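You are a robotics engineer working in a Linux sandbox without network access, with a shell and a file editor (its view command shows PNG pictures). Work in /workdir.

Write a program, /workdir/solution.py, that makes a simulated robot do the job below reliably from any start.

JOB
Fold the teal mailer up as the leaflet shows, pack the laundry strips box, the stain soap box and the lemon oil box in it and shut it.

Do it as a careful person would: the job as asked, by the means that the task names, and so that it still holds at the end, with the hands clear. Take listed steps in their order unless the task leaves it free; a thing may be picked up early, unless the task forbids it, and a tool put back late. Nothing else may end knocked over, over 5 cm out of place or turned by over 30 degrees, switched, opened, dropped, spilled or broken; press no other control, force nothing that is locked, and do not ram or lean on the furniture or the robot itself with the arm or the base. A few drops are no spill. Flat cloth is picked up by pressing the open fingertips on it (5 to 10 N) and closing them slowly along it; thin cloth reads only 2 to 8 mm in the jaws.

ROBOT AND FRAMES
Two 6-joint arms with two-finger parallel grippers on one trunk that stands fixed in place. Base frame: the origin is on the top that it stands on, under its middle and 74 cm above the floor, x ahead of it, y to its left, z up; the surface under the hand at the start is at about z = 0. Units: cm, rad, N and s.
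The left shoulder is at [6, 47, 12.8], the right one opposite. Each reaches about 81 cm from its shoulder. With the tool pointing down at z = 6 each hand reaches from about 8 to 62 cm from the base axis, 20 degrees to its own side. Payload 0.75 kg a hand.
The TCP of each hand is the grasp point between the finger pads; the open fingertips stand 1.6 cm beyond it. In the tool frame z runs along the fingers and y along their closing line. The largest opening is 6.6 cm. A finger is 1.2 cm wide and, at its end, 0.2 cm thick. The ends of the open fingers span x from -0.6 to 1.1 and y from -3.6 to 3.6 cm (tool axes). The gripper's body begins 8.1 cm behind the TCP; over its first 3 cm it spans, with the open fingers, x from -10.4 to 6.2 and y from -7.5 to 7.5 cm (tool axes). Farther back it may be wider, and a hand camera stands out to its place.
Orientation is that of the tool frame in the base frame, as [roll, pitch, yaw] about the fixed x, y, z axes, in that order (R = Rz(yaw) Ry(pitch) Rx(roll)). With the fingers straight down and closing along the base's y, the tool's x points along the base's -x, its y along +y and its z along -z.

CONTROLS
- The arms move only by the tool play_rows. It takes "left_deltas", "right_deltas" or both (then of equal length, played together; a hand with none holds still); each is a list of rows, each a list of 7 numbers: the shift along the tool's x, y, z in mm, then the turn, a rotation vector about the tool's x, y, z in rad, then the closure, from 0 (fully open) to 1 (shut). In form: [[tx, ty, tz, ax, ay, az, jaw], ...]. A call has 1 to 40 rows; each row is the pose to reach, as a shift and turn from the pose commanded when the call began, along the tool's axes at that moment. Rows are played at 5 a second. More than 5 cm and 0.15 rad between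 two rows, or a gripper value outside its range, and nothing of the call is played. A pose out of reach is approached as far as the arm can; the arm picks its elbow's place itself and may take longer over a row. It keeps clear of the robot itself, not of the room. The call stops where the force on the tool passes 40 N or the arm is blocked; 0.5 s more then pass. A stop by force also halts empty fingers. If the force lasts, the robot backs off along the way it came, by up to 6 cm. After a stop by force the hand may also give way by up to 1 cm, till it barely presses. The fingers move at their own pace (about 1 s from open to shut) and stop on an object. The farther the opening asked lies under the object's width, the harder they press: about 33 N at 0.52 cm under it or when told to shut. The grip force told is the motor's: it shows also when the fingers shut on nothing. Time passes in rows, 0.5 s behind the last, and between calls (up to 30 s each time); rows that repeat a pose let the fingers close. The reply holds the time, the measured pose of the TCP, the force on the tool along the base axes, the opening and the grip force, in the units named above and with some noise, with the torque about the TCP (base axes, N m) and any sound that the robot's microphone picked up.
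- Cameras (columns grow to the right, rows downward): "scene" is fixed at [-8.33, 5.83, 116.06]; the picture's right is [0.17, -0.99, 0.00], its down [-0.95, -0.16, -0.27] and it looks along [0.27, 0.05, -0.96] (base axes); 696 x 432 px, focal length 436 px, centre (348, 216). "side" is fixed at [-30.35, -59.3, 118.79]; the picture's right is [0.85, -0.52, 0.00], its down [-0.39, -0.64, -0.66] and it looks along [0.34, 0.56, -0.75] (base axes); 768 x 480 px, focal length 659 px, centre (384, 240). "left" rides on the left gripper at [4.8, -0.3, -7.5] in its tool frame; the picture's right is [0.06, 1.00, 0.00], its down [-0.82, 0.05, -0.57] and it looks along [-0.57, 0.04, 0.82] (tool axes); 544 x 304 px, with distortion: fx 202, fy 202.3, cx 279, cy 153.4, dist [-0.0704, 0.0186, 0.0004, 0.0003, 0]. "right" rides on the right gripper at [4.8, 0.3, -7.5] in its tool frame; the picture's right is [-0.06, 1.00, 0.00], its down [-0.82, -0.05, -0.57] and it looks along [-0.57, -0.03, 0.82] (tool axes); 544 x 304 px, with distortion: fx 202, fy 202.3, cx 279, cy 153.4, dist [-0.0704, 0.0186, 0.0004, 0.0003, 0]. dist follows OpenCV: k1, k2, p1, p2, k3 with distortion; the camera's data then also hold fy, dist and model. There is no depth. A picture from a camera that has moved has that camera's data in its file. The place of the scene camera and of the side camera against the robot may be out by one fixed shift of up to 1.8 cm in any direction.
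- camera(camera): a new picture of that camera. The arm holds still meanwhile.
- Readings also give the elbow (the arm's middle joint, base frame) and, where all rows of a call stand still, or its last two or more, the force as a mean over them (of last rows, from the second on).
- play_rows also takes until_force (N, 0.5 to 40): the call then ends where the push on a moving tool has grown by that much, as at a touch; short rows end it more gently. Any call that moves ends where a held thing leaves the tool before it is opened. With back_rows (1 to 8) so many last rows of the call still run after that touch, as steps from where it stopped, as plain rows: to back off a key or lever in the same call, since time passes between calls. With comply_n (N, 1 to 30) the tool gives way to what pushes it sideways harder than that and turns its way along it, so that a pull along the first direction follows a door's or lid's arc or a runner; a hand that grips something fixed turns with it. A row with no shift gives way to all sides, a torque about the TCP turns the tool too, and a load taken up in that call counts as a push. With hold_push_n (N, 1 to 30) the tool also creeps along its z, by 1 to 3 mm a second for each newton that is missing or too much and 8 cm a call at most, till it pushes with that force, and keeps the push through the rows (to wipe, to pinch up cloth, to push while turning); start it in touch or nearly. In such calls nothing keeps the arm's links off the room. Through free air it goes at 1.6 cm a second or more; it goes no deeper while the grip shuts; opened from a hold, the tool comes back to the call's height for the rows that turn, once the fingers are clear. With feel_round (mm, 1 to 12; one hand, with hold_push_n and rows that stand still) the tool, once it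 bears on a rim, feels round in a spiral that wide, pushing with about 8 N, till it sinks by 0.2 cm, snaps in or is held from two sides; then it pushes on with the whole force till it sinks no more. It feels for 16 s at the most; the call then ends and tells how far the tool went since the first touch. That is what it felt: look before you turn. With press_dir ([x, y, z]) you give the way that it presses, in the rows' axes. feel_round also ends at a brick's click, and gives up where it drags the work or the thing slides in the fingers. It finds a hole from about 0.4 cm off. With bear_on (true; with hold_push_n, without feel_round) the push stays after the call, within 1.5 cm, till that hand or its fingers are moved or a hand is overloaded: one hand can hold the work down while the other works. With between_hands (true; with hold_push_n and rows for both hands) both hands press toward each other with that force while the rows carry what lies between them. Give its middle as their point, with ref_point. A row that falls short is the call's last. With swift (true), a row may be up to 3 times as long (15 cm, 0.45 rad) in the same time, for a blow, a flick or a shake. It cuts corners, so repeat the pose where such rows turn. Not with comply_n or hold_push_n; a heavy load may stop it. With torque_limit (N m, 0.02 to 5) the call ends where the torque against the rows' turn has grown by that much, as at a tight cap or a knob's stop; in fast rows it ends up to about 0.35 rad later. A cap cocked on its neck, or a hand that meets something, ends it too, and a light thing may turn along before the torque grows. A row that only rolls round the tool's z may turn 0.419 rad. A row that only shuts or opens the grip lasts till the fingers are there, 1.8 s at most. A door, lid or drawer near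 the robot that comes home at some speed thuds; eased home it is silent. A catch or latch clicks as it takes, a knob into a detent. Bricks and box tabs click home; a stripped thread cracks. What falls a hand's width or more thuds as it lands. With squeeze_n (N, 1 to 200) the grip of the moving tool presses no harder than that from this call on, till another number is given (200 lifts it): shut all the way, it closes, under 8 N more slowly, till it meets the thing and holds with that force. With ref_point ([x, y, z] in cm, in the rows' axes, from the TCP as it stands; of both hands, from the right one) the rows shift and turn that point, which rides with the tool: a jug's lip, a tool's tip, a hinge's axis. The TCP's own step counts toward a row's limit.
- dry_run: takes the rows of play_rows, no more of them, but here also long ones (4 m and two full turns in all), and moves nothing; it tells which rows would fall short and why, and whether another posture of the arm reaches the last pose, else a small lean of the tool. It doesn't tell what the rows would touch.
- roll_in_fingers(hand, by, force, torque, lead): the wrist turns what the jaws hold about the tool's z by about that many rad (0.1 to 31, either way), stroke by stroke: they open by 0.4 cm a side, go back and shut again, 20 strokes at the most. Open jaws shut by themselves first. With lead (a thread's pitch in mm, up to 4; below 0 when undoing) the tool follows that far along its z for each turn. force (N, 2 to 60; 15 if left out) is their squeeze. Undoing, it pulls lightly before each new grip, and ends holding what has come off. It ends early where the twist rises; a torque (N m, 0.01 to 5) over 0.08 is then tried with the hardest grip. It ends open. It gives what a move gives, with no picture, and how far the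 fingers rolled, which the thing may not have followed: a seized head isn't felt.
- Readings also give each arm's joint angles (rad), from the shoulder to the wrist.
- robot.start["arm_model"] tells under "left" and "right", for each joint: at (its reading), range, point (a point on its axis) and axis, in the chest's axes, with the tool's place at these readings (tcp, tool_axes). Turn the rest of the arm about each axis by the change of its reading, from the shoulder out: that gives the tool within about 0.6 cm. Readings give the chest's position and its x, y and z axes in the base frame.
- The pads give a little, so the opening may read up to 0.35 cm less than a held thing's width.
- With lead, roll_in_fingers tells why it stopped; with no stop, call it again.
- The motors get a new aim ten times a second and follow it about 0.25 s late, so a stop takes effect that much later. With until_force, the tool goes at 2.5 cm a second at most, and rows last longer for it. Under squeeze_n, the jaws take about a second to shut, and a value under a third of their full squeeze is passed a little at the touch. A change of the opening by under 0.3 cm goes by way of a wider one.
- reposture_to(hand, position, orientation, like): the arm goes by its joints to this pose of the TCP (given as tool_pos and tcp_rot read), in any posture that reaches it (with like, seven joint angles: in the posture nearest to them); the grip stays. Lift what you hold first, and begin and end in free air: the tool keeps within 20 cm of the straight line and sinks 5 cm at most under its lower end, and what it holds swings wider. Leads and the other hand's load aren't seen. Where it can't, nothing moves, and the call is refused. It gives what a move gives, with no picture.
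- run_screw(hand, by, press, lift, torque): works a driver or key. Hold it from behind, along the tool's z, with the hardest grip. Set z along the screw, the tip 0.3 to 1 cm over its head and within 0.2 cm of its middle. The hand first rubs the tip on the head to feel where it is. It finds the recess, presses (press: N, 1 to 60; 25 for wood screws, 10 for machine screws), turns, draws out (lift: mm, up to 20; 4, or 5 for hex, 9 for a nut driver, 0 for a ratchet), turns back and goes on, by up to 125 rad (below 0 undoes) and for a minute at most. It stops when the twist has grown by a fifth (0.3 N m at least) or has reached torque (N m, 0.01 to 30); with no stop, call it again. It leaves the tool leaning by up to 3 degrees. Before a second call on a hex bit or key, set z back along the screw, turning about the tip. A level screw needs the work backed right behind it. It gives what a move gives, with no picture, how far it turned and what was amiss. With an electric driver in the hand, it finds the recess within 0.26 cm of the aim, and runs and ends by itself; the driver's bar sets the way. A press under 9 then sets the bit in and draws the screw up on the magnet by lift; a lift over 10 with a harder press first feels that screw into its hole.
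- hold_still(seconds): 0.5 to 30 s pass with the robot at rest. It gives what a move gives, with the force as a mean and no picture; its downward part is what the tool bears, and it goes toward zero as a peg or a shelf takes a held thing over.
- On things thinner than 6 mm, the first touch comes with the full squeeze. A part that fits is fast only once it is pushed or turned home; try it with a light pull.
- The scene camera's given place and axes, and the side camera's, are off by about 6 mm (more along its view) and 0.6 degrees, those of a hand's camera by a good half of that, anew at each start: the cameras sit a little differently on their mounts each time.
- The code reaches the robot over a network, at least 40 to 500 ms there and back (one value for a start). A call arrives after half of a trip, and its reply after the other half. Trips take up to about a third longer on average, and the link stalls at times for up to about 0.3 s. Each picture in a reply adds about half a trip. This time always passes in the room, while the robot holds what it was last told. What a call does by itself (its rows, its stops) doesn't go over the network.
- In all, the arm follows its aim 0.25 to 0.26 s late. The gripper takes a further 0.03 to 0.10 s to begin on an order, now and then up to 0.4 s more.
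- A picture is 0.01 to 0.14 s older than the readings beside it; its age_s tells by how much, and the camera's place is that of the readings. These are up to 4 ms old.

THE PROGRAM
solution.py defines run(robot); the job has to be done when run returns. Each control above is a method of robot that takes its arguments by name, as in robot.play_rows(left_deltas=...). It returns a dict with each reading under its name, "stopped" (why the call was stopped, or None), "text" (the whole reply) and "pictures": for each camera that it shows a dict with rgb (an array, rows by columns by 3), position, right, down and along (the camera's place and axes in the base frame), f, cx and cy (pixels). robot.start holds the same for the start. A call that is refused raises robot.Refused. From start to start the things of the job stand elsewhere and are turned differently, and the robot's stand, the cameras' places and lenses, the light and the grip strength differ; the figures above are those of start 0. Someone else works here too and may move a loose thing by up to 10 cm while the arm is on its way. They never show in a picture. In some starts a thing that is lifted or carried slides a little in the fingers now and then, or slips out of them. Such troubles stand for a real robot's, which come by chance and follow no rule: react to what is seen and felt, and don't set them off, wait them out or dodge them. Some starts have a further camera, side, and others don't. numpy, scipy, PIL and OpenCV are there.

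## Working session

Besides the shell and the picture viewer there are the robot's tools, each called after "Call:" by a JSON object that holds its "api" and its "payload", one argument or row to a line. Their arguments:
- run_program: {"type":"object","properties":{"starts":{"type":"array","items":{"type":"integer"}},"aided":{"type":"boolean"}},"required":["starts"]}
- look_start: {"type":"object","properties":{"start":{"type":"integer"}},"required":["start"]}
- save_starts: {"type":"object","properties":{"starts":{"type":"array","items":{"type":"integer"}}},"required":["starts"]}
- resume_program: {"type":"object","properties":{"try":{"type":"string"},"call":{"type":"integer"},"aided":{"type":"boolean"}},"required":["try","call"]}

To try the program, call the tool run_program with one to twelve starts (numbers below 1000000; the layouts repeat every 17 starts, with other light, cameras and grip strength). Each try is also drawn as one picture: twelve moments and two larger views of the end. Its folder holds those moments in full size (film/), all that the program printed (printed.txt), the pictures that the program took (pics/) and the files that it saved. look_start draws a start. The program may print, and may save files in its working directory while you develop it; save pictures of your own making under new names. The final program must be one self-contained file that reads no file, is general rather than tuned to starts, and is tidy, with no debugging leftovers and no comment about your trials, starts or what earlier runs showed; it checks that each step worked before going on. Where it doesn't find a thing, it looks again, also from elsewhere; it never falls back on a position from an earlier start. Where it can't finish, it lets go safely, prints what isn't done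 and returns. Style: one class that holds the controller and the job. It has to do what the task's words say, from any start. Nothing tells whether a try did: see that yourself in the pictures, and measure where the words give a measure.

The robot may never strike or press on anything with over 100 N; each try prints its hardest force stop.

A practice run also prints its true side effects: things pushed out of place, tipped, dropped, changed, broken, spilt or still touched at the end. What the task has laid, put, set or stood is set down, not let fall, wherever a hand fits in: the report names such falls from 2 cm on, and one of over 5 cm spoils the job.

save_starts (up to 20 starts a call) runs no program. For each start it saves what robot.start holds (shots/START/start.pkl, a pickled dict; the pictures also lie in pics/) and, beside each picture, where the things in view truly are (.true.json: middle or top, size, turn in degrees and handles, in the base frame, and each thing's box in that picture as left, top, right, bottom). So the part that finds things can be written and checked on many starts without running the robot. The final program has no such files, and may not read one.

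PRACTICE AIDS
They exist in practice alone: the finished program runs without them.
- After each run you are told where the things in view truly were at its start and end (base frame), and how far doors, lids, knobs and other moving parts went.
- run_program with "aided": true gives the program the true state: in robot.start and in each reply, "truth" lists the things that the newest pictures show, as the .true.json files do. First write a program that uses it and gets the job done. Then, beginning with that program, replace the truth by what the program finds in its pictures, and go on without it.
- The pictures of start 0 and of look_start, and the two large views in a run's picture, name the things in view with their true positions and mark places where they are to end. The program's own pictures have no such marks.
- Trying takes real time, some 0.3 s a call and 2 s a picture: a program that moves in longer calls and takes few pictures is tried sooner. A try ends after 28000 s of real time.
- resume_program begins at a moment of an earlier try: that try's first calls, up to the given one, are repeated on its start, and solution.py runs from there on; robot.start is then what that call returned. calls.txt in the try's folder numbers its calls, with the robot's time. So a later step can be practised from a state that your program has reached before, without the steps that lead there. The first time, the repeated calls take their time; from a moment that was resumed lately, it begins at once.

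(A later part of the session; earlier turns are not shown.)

```bash
cd /workdir; cat dev/ops.py
```

```text
from nav import *
def dirv(a): return A(-np.cos(rad(a)),np.sin(rad(a)))
def nout(a): return A(-np.sin(rad(a)),-np.cos(rad(a)))
class Plane:
    """2-D work plane: s along 'inward' direction e, z up; tool slanted about its closing line"""
    def __init__(s,b,h,origin,e,slant=0,cam=None):
        s.o=b.W(*origin,0); s.e=b.M@A(*e,0); s.ax=np.cross(UP,s.e); s.h=h
        side=s.ax*np.sign(s.ax@(s.o-SH[h])); z=-UP*np.cos(rad(slant))+side*np.sin(rad(slant))
        s.R0=min((frame(z,k*s.e) for k in(1,-1)),key=lambda R:abs(ik(h,s.o,R)[5]) if cam is None else -R[:,0]@b.M@A(cam))
    def pose(s,Q,E,w=None,finger=0):
        """finger=1: Q is the pad tip of the outer finger"""
        if finger: Q=Q-finger*nout(E)*w/2
        return s.o+s.e*Q[0]+UP*Q[1],rv(s.ax*rad(E-90))@s.R0,w
def ang(b,n): return b.ang[n]
def enter(b,pl,H,th,Lp=6.9,depth=2.8):
    h=pl.h; t=max(46,th); Ed=H+dirv(th)*Lp-nout(t)*0.7
    p=pl.pose(Ed+dirv(t)*3+A(0,3),t); b.go(h,p[0],p[1],2.6)
    b.path(h,[pl.pose(Ed+dirv(t)*1.5,t),pl.pose(Ed-dirv(t)*depth,t),pl.pose(H+dirv(t)*(Lp-depth),t,0)]); b.jaws(h,0); return t
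HAND={1:'right',-1:'left'}
def swept(b,h,pts):
    S=[spheres(h,q,p[2] if len(p)>2 and p[2] else 0) for p in pts for q in[ik(h,p[0]-p[1]@TIP,p[1])]]; return np.vstack([a[0] for a in S]),np.concatenate([a[1] for a in S])
def hold(b,s,u,v,avoid,f=10):
    """hand of side s presses the base at (u,v), in the attitude with the most room"""
    h=HAND[s]; P=b.W(u,v,0.55); X,r=b.cloud(); X=X[X[:,2]>1.2]; card=X,np.full(len(X),0.2); best=(-99,)
    for ln in(0,8,16,24,32,40):
        for az in(0,-30,30)[:3 if ln else 1]:
            z=b.M@A(-s*np.cos(rad(az))*np.sin(rad(ln)),np.sin(rad(az))*np.sin(rad(ln)),-np.cos(rad(ln)))
            for ro in range(0,360,20):
                R=framex(z,Rz(rad(ro))[:,0]); Q=[ik(h,p-R@TIP,R) for p in(P,P+UP-z*9)]
                if Q[0] is None or Q[1] is None: continue
                Q=A(Q); m=min((Q-QLO).min(),(QHI-Q).min(),Q[:,4].min()-0.3,Q[:,2].min()-0.65)
                if m<0.03: continue
                S=spheres(h,Q[0]); sc=min(gap(S,card),gap(S,avoid)-1.5,2)-0.01*ln-0.05*abs(Q[0][5])
                if sc>best[0]: best=(sc,R,ln,az,ro)
    R=best[1]; b.log('  hold',np.round(best[0],1),best[2:])
    b.begin(h,[(P+UP-R[:,2]*9,R),(P,R)],0); b.path(h,[(P+1*UP,)],step=2.5); b.to(h,P,F=A(0,0,-f),step=0.4); b.ts(h,'hold')
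def leave(b,h,d=9):
    P,R=b.aim[h]; b.path(h,[(P+UP,),(P+UP-R[:,2]*d,)],step=2.5); b.park(h)
def ear(b,s,k,th,top=150,r=4.2,hh=3.2,e00=0):
    """side s, k=+1 back / -1 front"""
    h=HAND[s]; H=A(s*10,k*6.4,0.15); w=A(0,k*np.cos(rad(th)),np.sin(rad(th))); n=A(0,-k*np.sin(rad(th)),np.cos(rad(th))); e0=A(s,0,0); pts=[]; R=None
    for ph in np.linspace(e00-25,top,17):
        P=b.W(*(H+hh*w+r*(np.cos(rad(ph))*e0+np.sin(rad(ph))*n)))
        if k>0: az=rad(np.interp(ph,[45,top],[-5,65])); el=rad(np.interp(ph,[10,65,top],[38,60,52])); z=A(-s*np.cos(az)*np.cos(el),np.sin(az)*np.cos(el),-np.sin(el)); x=A(0,0,-1)
        else: z=A(-s*0.2,np.interp(ph,[60,top],[0.35,0]),-1); x=A(0.3*s,1,0)
        pts.append((P,b.M@framex(z,x)))
    P,R=pts[0]; pre=[(P-R[:,2]*6+UP*2,R),(P-R[:,2]*4,R)]; b.begin(h,pre+pts,0); b.path(h,pre[1:]+pts,step=1.2); b.ts(h,'ear'); b.look('ear',('scene',))
    P,R=pts[-1]; b.path(h,pts[-2:-7:-1]+[(pts[-6][0]+b.M@A(s*3,0,0),),(pts[-6][0]+b.M@A(s*8,0,8),)])

def carry(b,h,c,yaw,th,u=0,r=4.6):
    """pinch the standing front wall and slide the mailer"""
    pl=Plane(b,h,(u,-6.4),(0,1),slant=12); H=A(0,.15); P,R,_=pl.pose(H+dirv(th)*r,th)
    b.go(h,P-R[:,2]*8,R,3.5); b.to(h,P); b.jaws(h,0)
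    T=Rz(rad(yaw))@b.M.T; P2=A(*c,0)+T@(P-b.c); b.to(h,P2,T@R); b.jaws(h,3.5); b.to(h,P2-(T@R)[:,2]*8); b.park(h); b.look('moved',('scene',)); b.frame_m()
def edge(b,h,H,d,Lp,slant=0,t0=2.6,top=55,cl=1.3,f=12):
    """H hinge point (u,v), d outward"""
    M=b.M; H=b.W(*H,0.15); d=M@A(*d,0); ax=np.cross(d,UP)
    z=rv(d*rad(slant))@-UP; R=min((frame(z,s*d) for s in(1,-1)),key=lambda R:abs(ik(h,H,R)[5])); R=rv(-ax*rad(t0))@R
    P=H+d*(Lp+0.3-3.3); P[2]=0.6*abs(np.sin(rad(slant)))+0.3
    b.go(h,P+5*UP,R,6.6); b.to(h,P+0.8*UP); b.to(h,P,F=A(0,0,-f),step=0.3); b.ts(h,'down')
    dz=b.now(h)[0][2]-P[2]; P=P-d*0.4
    b.path(h,[(P,R,6.6-cl)]*3,F=A(0,0,-f)); b.log('grip',b.last[h+'_gripper_force'])
    b.path(h,[(H+rv(ax*rad(a))@(P-H),rv(ax*rad(a))@R) for a in np.arange(3,top+.1,3)],F=A(0,0,-f)); g=b.last[h+'_gripper_force']; b.ts(h,f'top {g}')
    b.path(h,[(H+rv(ax*rad(a))@(P-H)+UP*dz,rv(ax*rad(a))@R) for a in np.arange(top,top-28,-4)]); b.to(h,w=6.6)
    b.by(h,-b.aim[h][1][:,2]*3+UP*4); b.look('rel',(h,)); return g>2
def chain(o,T,r,t=None):
    t=T/2 if t is None else t
    return A(0,.15)+7.09*dirv(o)+0.67*dirv(o+t)+r*dirv(o+T)
def sidewall(b,s,r=4.0):
    h=HAND[s]; k='R' if s>0 else 'L'; pl=Plane(b,h,(s*10.33,0),(-s,0)); T0=b.ang.get(k+'t',0)+b.ang[k+'i']; o0=b.ang.get(k+'o',0); pts=[]
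    for o in np.linspace(o0,90,19):
        T=T0+(50-T0)*(o-o0)/(90-o0); th=o+T; E=np.interp(th,[45,100],[46,68]); d=np.interp(th,[45,85],[1.5,6.7-r])
        Q=chain(o,T,6.7)-d*dirv(max(th,E+24))+nout(th)*0.35; w=np.interp(th,[70,125],[0,6.6])
        pts.append(pl.pose(Q,E,w,-1))
    P,R,_=pts[0]; pre=[(P-pl.e*2+UP*5,R,0),(P-pl.e*2,R,0)]; p2=[]
    for T in np.linspace(50,180,27)[1:]:
        E=np.interp(T,[120,175],[68,90]); Q=chain(90,T,r)+nout(90+T)*0.17; w=min(6.6,(Q[0]+0.17)/np.sin(rad(E))); p2.append(pl.pose(Q,E,w,-1))
    hold(b,-s,-s*4,0,swept(b,h,(pts+p2)[::3])); b.begin(h,pre+pts+p2,0); b.path(h,pre[1:]); cams=('side',h)
    for seg in(pts[:10],pts[10:],p2[:8],p2[8:16],p2[16:22],p2[22:]): b.path(h,seg); b.ts(h); b.look('sw',cams)
    b.jaws(h,0); b.log(b.last[h+'_grip_width']); b.look('shut',cams)
def holdat(b,h,P,R,f=10):
    b.begin(h,[(P+UP*3-R[:,2]*6,R),(P,R)],0); b.path(h,[(P+1*UP,)],step=2.5); b.to(h,P,F=A(0,0,-f),step=0.4); b.ts(h,'hold')
def backwall(b,tops=(140,152,162,170,176)):
    h='left'; P=b.W(20,-3,0.55); holdat(b,'right',P,b.M@framex((-0.42,0.0,-0.9),(0,0,-1)))
    pl=Plane(b,h,(2,6.4),(0,-1),slant=15); H=A(0,.15); B0=b.ang['B']; pts=[]
    def at(a):
        r=np.interp(a,[100,150],[22.5,8]); Q=H+dirv(a)*r+nout(a)*0.15 if a>90 else H+dirv(a)*26+A(-0.15,-3.5)
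        return pl.pose(Q,np.interp(a,[100,140],[90,82]),np.interp(a,[120,140],[6.6,2]),1)
    P,R,_=at(B0-7); pre=[(P+UP*6,R,6.6),(P,R,6.6)]; seq=lambda a,c:[at(x) for x in np.linspace(a,c,int(abs(a-c)/4)+2)[1:]]
    b.begin(h,pre+seq(B0,176),6.6); b.path(h,pre[1:]); a=B0-7
    for c in(100,)+tops: b.path(h,seq(a,c),step=2); a=c; b.ts(h); b.look(str(c),('side','scene'))
    b.path(h,seq(a,85),step=2); b.by(h,(0,0,6)); b.park(h); leave(b,'right'); b.look('end',('side','scene',))
def frontwall(b,tops=(140,155,165,174)):
    h='left'; pl=Plane(b,h,(-2.5,-6.4),(0,1),slant=20); H=A(0,.15); r=4.1
    pin=lambda a:pl.pose(H+dirv(a)*r,a)
    prs=lambda a:pl.pose(H+dirv(a)*r+nout(a)*0.15,np.interp(a,[90,130],[90,78]),np.interp(a,[90,125],[0.5,3.8]),1)
    seq=lambda f,a,c:[f(x) for x in np.linspace(a,c,int(abs(a-c)/4)+2)[1:]]
    hold(b,1,7,2.5,swept(b,h,seq(prs,90,175)[::3]))
    t=enter(b,pl,H,b.ang['F']); b.path(h,seq(pin,t,90)); b.path(h,[prs(90)]*2); a=90
    for c in tops: b.path(h,seq(prs,a,c)); a=c; b.ts(h); b.look(str(c),('side',h))
    b.path(h,seq(prs,a,110)+[pl.pose(H+dirv(90)*r,90,4),pl.pose(H+dirv(90)*10,90,4)]); b.park(h); leave(b,'right'); b.look('end',('side','scene'))
def flatten(b,h='left',tops=(130,145,158,168,177),r=4.8,u=0,slant=20):
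    pl=Plane(b,h,(u,-6.4),(0,1),slant=slant); H=A(0,.15); a=b.ang['F']-22
    prs=lambda a:pl.pose(H+dirv(a)*r+nout(a)*0.3,np.clip(a-30,48,85),0)
    seq=lambda a,c:[prs(x) for x in np.linspace(a,c,int(abs(a-c)/5)+2)[1:]]
    hold(b,1,7,2.5,swept(b,h,seq(a,177)[::3]),f=17)
    P,R,_=prs(a); pre=[(P-pl.e*3+UP*6,R,0),(P-pl.e*2,R,0),(P,R,0)]; b.begin(h,pre+seq(a,177),0); b.path(h,pre[1:])
    for c in tops: b.path(h,seq(a,c)); a=c; b.ts(h); b.look(str(c),('side',h))
    b.path(h,seq(a,70)); b.by(h,-pl.e*2+UP*7); b.park(h); leave(b,'right'); b.look('end',('side','scene'))
def holdF(b,h,u,a,slant=20,f=8,r=4.3):
    pl=Plane(b,h,(u,-6.4),(0,1),slant=slant); H=A(0,.15); a0=b.ang['F']; at=lambda a:pl.pose(H+dirv(a)*r,a)[:2]
    P,R=at(a0); b.begin(h,[(P-R[:,2]*8,R),(P,R),at(a)],3.5); b.to(h,P); b.jaws(h,0); b.to(h,*at(a),F=R[:,2]*0+A(0,0,-f)); b.ts(h,'holdF')
    def free(a1=92):
        P,R=at(a1); b.to(h,P,R); b.jaws(h,3.5); b.to(h,P-R[:,2]*8); b.park(h)
    return free
def holdear(b,s,a=91,f=6,lean=35):
    h=HAND[s]; e=rad(b.ang['eRB' if s>0 else 'eLB'])
    def at(a):
        w=A(0,np.cos(rad(a)),np.sin(rad(a))); n=A(0,-np.sin(rad(a)),np.cos(rad(a)))
        return b.W(*(A(s*10.1,6.4,.15)+4.2*w+3.4*n)),b.M@framex(-(w*np.cos(rad(lean))+n*np.sin(rad(lean))),-n)
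    P,R=at(b.ang['B']); seq=[at(x) for x in np.linspace(b.ang['B'],a,8)]
    b.begin(h,[(P-R[:,2]*8,R)]+seq,3.5); b.to(h,P); b.jaws(h,0); b.path(h,seq,F=A(0,0,-f)); b.ts(h,'holdear')
    return Held(b,h,s,f)
def roll(b,s,r=4.0,v=-0.5,slant=25,cams=('side',)):
    h=HAND[s]; k='R' if s>0 else 'L'; pl=Plane(b,h,(s*10.33,v),(-s,0),slant,(0,-1,0)); T0=b.ang.get(k+'t',0)+b.ang[k+'i']; o0=b.ang.get(k+'o',0); pts=[]
    for o in np.linspace(o0,88,19):
        T=T0+(70-T0)*(o-o0)/(88-o0); th=o+T; E=np.interp(th,[45,100],[46,68]); d=np.interp(th,[45,85],[1.5,6.7-r])
        Q=chain(o,T,6.7,0.2*T)-d*dirv(max(th,E+24))+nout(th)*0.35; w=np.interp(th,[70,125],[0,6.6])
        pts.append(pl.pose(Q,E,w,-1))
    P,R,_=pts[0]; pre=[(P-pl.e*2+UP*5,R,0),(P-pl.e*2,R,0)]; p2=[]
    for T in np.linspace(70,180,23)[1:]:
        E=np.interp(T,[100,150],[68,90]); Q=chain(90,T,r,np.interp(T,[70,130,180],[14,30,90]))+nout(90+T)*0.17; w=min(6.6,(Q[0]+0.17)/np.sin(rad(E))); p2.append(pl.pose(Q,E,w,-1))
    b.begin(h,pre+pts+p2,0); b.path(h,pre[1:]); cams=cams+(h,)
    for seg in(pts[:10],pts[10:],p2[:6],p2[6:12],p2[12:17],p2[17:]): b.path(h,seg); b.ts(h); b.look('sw',cams)
    b.jaws(h,0); b.log(b.last[h+'_grip_width']); b.look('shut',cams)
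def crease(b,s,v=-0.5,slant=25):
    h=HAND[s]; k='R' if s>0 else 'L'; pl=Plane(b,h,(s*10.33,v),(-s,0),slant,(0,-1,0)); t0=b.ang[k+'i']
    def under(t):
        e=chain(0,t,6.7,0)+nout(t)*0.15; return pl.pose(e-dirv(46)*min(2.8,(e[1]-0.45)/np.sin(rad(46))),46,2.6,1)
    P,R,_=under(t0); pre=[(P-pl.e*2+UP*4,R,2.6),(P-pl.e*2,R,2.6),(P,R,2.6)]; up=[under(t) for t in np.linspace(t0,46,8)]
    pin=lambda o,T:pl.pose(chain(o,T,3.9,0.1*T),o+T,0)
    fold=[pin(0,T) for T in np.linspace(46,112,14)]; lift=[pin(o,115-o) for o in np.linspace(0,62,12)]
    b.begin(h,pre+up+fold+lift,2.6); b.path(h,pre[1:]+up+fold[:1]); b.jaws(h,0); b.look('pinch',('side',h)); b.path(h,fold); b.ts(h); b.look('fold',('side',h)); b.path(h,lift); b.ts(h); b.look('lift',('side',h))
    P,R,_=pin(35,55); b.to(h,P,R); b.jaws(h,3); b.by(h,UP*6); b.look('free',('side',h))
def raise_(b,s,v=-0.5,slant=20):
    h=HAND[s]; k='R' if s>0 else 'L'; pl=Plane(b,h,(s*10.33,v),(-s,0),slant,(0,-1,0)); o0=b.ang[k+'o']; T0=b.ang[k+'i']+b.ang[k+'t']
    pin=lambda o,T:pl.pose(chain(o,T,3.9,0.1*T),o+T,0)[:2]; P,R=pin(o0,T0)
    lift=[pin(o,np.interp(o,[o0,60],[T0,50])) for o in np.linspace(o0,75,14)]
    b.begin(h,[(P-R[:,2]*7,R)]+lift,3); b.to(h,P); b.jaws(h,0); b.path(h,lift); b.ts(h); b.look('lift',('side',h))
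    b.path(h,[pin(o,52) for o in(68,60,52,45)]); b.jaws(h,3); b.by(h,-b.aim[h][1][:,2]*6); b.look('free',('side',h))
def roll2(b,s,v=-1,slant=20,d2=4.0,cams=('side',)):
    h=HAND[s]; k='R' if s>0 else 'L'; pl=Plane(b,h,(s*10.33,v),(-s,0),slant,(0,-1,0)); o0=b.ang[k+'o']; H=A(0,.15); E0=42
    Q=lambda o:H+7.76*dirv(o)-1.7*dirv(max(o,E0+24))+nout(o)*0.35
    p1=[pl.pose(Q(o),E0,0) for o in np.linspace(o0-4,76,10)]; P,R,_=p1[0]; pre=[(P-pl.e*3+UP*5,R,0),(P-pl.e*2.5,R,0)]
    Q1=A(-0.25,6.15); p2=[pl.pose(Q(76),E0,w,1) for w in(1,2,3)]+[pl.pose(Q(76)+(Q1-Q(76))*t,E0,3+2.3*t,1) for t in(.33,.66,1)]; p3=[]
    for T in np.linspace(60,180,25):
        P2=chain(90,T,d2,np.interp(T,[60,140,180],[6,20,90]))+nout(90+T)*0.17; P1=A(-0.2,min(6.15,P2[1])); d=P2-P1
        p3.append(pl.pose(P1,deg(np.arctan2(d[0],d[1])),np.linalg.norm(d),1))
    b.begin(h,pre+p1+p2+p3,0); b.path(h,pre[1:]); cams=cams+(h,)
    for seg in(p1,p2[:3],p2[3:],p3[:7],p3[7:13],p3[13:19],p3[19:]): b.path(h,seg); b.ts(h); b.look('sw',cams)
    b.jaws(h,0); b.log(b.last[h+'_grip_width']); b.look('shut',cams)
def slanted(p,sl,side):
    """turn a pose about its closing line so that the fingers point toward 'side'"""
    P,R=p[:2]; return (P,R@rv([0,rad(sl)*np.sign(R[:,0]@side),0]))+tuple(p[2:])
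def roll3(b,s,v=-1.3,slant=25,cams=('side',)):
    h=HAND[s]; k='R' if s>0 else 'L'; pl=Plane(b,h,(s*10.33,v),(-s,0),0,(0,-1,0)); o0=b.ang[k+'o']; H=A(0,.15); V=b.M[:,1]
    def st(o,T,r1,d2):
        P2=chain(o,T,d2,np.interp(T,[60,140,180],[3,15,90]))+nout(o+T)*0.17; P1=H+r1*dirv(o)+nout(o)*0.2
        if P2[0]>0: P1[1]=min(P1[1],P2[1])
        d=P2-P1; E=deg(np.arctan2(d[0],d[1])); return slanted(pl.pose(P1,E,np.linalg.norm(d),1),np.interp(E,[30,65],[0,slant]),V)
    p1=[st(o,102,5.9,4.4) for o in np.linspace(o0,90,13)]; p2=[st(90,T,5.9,4.4) for T in np.linspace(102,180,21)[1:]]
    P,R,w=p1[0]; pre=[(P-R[:,2]*6+UP*2,R,w),(P-R[:,2]*4.5,R,w)]
    b.begin(h,pre+p1+p2,w); b.path(h,pre[1:]); cams=cams+(h,)
    for seg in(p1[:1],p1[1:7],p1[7:],p2[:6],p2[6:11],p2[11:16],p2[16:]): b.path(h,seg); b.ts(h); b.look('sw',cams)
    b.jaws(h,0); b.log(b.last[h+'_grip_width']); b.look('shut',cams)
class Held:
    def __init__(x,b,h,s,f): x.b,x.h,x.s,x.f=b,h,s,f; x.P,x.R=b.aim[h]; x.o=b.W(s*10.4,0,0); x.ax=b.M[:,1]*s
    def tilt(x,a): T=rv(x.ax*rad(a)); x.b.to(x.h,x.o+T@(x.P-x.o),T@x.R,F=A(0,0,-x.f),turn=0.04)
    def move(x,c,yaw):
        b=x.b; T=Rz(rad(yaw))@b.M.T; x.P,x.R=A(*c,0)+T@(x.P-b.c),T@x.R; b.to(x.h,x.P,x.R); type(b.r).__name__=='Fake' and b.r.place(c,yaw)
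    def __call__(x): b,h=x.b,x.h; b.to(h,x.P,x.R); b.jaws(h,3); b.to(h,x.P-x.R[:,2]*8); b.park(h)
def roll4(b,s,held,v=-1.3,slant=25,cams=('side',),tilt=12,o0=24):
    h=HAND[s]; pl=Plane(b,h,(s*10.33,v),(-s,0),0,(0,-1,0)); H=A(0,.15); V=b.M[:,1]; E0=40; p1=[]
    for o in np.linspace(o0,88,16):
        l=np.interp(o,[15,45,88],[2.6,2.8,4.2]); T=np.interp(o,[15,40],[0,10]); th=o+T
        Q=chain(o,T,6.7)-l*dirv(max(th,E0+24))+nout(max(th,E0+24))*0.25; p1.append(pl.pose(Q,E0,np.interp(o,[45,88],[0,5.5]),-1))
    def st(T):
        d2=np.interp(T,[30,100,125,150],[2.5,3.8,3.8,5.7]); P2=chain(90,T,d2,np.interp(T,[12,110,150,165,180],[6,104,100,85,65]))+nout(90+T)*0.17; P1=A(-0.2,min(5.9,P2[1])); d=P2-P1
        E=max(E0,deg(np.arctan2(d[0],d[1]))); w=max(np.linalg.norm(d),np.interp(T,[12,50,51],[5.5,5.5,0])); return slanted(pl.pose(P2,E,w,-1),np.interp(E,[40,65],[0,slant]),V)
    p2=[st(T) for T in np.linspace(12,180,29)]
    P,R,_=p1[0]; pre=[(P-pl.e*4+UP*5,R,0),(P-pl.e*3.5,R,0),(P,R,0)]
    b.begin(h,pre+p1+p2,0); held.tilt(tilt); b.look('tilt',cams+(h,)); b.path(h,pre[1:]); held.tilt(0); cams=cams+(h,); b.look('under',cams)
    for seg in(p1[:8],p1[8:],p2[:6],p2[6:14],p2[14:19],p2[19:24],p2[24:]): b.path(h,seg); b.ts(h); b.look('sw',cams)
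    b.jaws(h,0,squeeze_n=8); b.log(b.last[h+'_grip_width']); b.look('shut',cams); b.by(h,-UP*0.6,F=A(0,0,-12),step=0.2); b.ts(h); b.look('drag',cams); b.jaws(h,3,squeeze_n=200); b.by(h,UP*0.6)

def holdwall(b,s,to=None,v=-1.3,slant=25,f=6,z=3.8):
    h=HAND[s]; pl=Plane(b,h,(s*10.0,v),(-s,0),0,(0,-1,0)); P,R=slanted(pl.pose(A(0,z),90),slant,b.M[:,1])[:2]
    b.begin(h,[(P-R[:,2]*8,R),(P,R)],3.5); b.to(h,P); b.jaws(h,0)
    if to is not None:
        T=Rz(rad(to[2]))@b.M.T; b.to(h,A(*to[:2],0)+T@(P-b.c),T@R); type(b.r).__name__=='Fake' and b.r.place(to[:2],to[2]); b.look('moved',('scene','side'))
    b.to(h,F=A(0,0,-f)); b.ts(h,'holdwall'); return Held(b,h,s,f)
class Lid:
    """poses in the flat-blank coordinates of the lid at a given lid angle"""
    def __init__(x,b): x.b=b
    def pose(x,L,P,z,xx,w=None):
        b=x.b; R,t=vis.frames({'B':b.ang['B'],'Lid':L})['Lid']; return b.c+b.M@(R@A(P)+t),b.M@R@framex(z,xx),w
    def side(x,s,L,u,w=None,d=7.7,lift=0,pitch=20):
        return x.pose(L,(s*u,13.5+d,.15+lift),(-s*np.cos(rad(pitch)),-np.sin(rad(pitch)),0),(0,-1,0),w)
    def flap(x,L,H,f,ph,r,g,w,lean,pitch,xx):
        f=A(f); n=A(0,0,-1); ph,g=rad(ph),rad(g); t=-f*np.cos(ph)-n*np.sin(ph); m=n*np.cos(ph)-f*np.sin(ph); B=A(*H,.15)+r*t+0.17*m
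        y=n*np.cos(g)+f*np.sin(g); z=f*np.cos(g)-n*np.sin(g); w=max(w,(0.17-n@(B-A(*H,.15)))/np.cos(g)); z=z*np.cos(rad(pitch))+A(lean)*np.sin(rad(pitch))
        return x.pose(L,B+y*w/2,z,xx,w)
    def wing(x,s,L,ph,d=7.7,r=4.0):
        return x.flap(L+np.interp(ph,[0,25,70,120],[0,6,5,0]),(s*9.2,13.5+d),(-s,0,0),ph,np.interp(ph,[0,45,90,150],[3.4,4.4,4.6,4.2]),np.interp(ph,[10,80],[40,0]),np.interp(ph,[-20,20,90,110],[0,0,5.6,0]),(0,-1,0),20,(0,-1,0))
    def tuck(x,L,ph,xx,r=4.0,u=0,g=None,pitch=0):
        return x.flap(L,(u,25.97),(0,-1,0),ph,r,np.interp(ph,[0,90,130],[30,20,10]) if g is None else g,np.interp(ph,[-20,20,70,90],[0,0,5,0]),xx,pitch,xx)
def holdlid(b,s,L):
    h=HAND[s]; l=Lid(b); L0=b.ang['Lid']; P,R,_=l.side(s,L0,7.2); seq=[l.side(s,a,7.2) for a in np.linspace(L0,L,6)]
    b.begin(h,[(P-R[:,2]*11,R)]+seq,3.5); b.to(h,P); b.jaws(h,0); b.path(h,seq); b.ts(h,'holdlid')
def wing(b,s,L,cams=('side',)):
    h=HAND[s]; l=Lid(b); pts=[l.wing(s,L,ph) for ph in np.linspace(-20,180,26)]; P,R,_=pts[0]
    b.begin(h,[(P-R[:,2]*5,R)]+pts,0)
    for seg in(pts[:14],pts[14:]): b.path(h,seg); b.ts(h); b.look('wing',cams+(h,))
    b.jaws(h,0); b.log(b.last[h+'_grip_width']); b.look('shut',cams)
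def tuck(b,h,L,top,xx,cams=('side',)):
    l=Lid(b); pts=[l.tuck(L,ph,xx) for ph in np.linspace(-20,top,20)]; P,R,_=pts[0]
    b.begin(h,[(P-R[:,2]*5,R)]+pts,0)
    for seg in(pts[:13],pts[13:]): b.path(h,seg); b.ts(h); b.look('tuck',cams+(h,))
    b.jaws(h,6.6); b.by(h,-b.aim[h][1][:,2]*6); b.look('free',cams)
def twist(b,s,top=135,pitch=40,r=3.3,u=5.8,f=4,cams=('side',)):
    h=HAND[s]; l=Lid(b); L=b.ang['Lid']; p=rad(pitch)
    def at(ph):
        T=rv(A(rad(ph),0,0)); return l.pose(L,A(s*u,25.97,.15)+T@A(0,r,0),T@A(-s*np.cos(p),-np.sin(p),0),T@A(0,1,0))
    pts=[at(x) for x in np.linspace(0,top,19)]; P,R,_=pts[0]
    b.begin(h,[(P-R[:,2]*7,R)]+pts,3.5); b.to(h,P); b.jaws(h,0)
    for seg in(pts[:7],pts[7:13],pts[13:]): b.path(h,seg,F=A(0,0,-f)); b.ts(h); b.look('twist',cams+(h,))
    b.path(h,[at(x) for x in np.linspace(top,75,8)]); b.jaws(h,3); b.by(h,-b.aim[h][1][:,2]*7); b.look('free',cams+(h,))
def wing2(b,s,cams=('side',),d=6):
    h=HAND[s]; l=Lid(b); L=b.ang['Lid']; pts=[l.wing(s,L,ph,d) for ph in np.linspace(-20,180,26)]; P,R,_=pts[0]
    b.begin(h,[(P-R[:,2]*5,R)]+pts,0)
    for seg in(pts[:8],pts[8:14],pts[14:20],pts[20:]): b.path(h,seg); b.ts(h); b.look('wing',cams+(h,))
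    b.jaws(h,0); b.log(b.last[h+'_grip_width']); b.look('shut',cams); b.jaws(h,6.6); b.by(h,-b.aim[h][1][:,2]*8); b.look('free',cams+(h,)); b.park(h)

def corner(b,L,T,xx,a=3.2,c=3.2,w=None,rot=0):
    """straddle the lid/tuck corner; rot turns the hand about the lid finger, lifting the other one"""
    H=A(0,25.97,.15); t=rad(T); PA=H+A(0,-a,-.17); PB=H+c*A(0,np.cos(t),np.sin(t))+.17*A(0,np.sin(t),-np.cos(t)); y=rv(A(-rad(rot),0,0))@unit(PB-PA); w=w or np.linalg.norm(PB-PA)
    z=np.cross((1,0,0),y); return Lid(b).pose(L,PA+y*w/2,z*np.cos(rad(xx[1]))+A(1,0,0)*np.sin(rad(xx[1])),(xx[0],0,0),w)
def shut(b,h,xx=(-1,30),cams=('side',),T1=114):
    L0,T0=b.ang['Lid'],b.ang['Tk']; P,R,_=corner(b,L0,T0,xx); p0=[(P-R[:,2]*6,R,6.6),(P,R,6.6),corner(b,L0,T0,xx)]
    p1=[corner(b,L0+(T-T0)/(T1-T0)*10,T,xx) for T in np.linspace(T0,T1,10)]; p2=[corner(b,L,T1,xx) for L in np.linspace(L0+10,74,14)]
    p3=[corner(b,74+k*6,T1,xx,w=3.8+2.8*min(1,2*k),rot=40*k) for k in np.linspace(0,1,8)]; p4=[corner(b,L,T1,xx,w=6.6,rot=40+(L-80)*1.0) for L in np.linspace(80,92,6)]
    b.begin(h,p0+p1+p2+p3+p4,6.6)
    for seg in(p0,p1,p2[:5],p2[5:10],p2[10:12],p2[12:],p3,p4): b.path(h,seg); b.ts(h); b.look('shut',cams+(h,))
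    b.to(h,F=A(0,0,-12)); b.ts(h); b.look('press',cams); b.by(h,UP*10); b.call('hold_still',seconds=5); b.look('free',cams+(h,))
```

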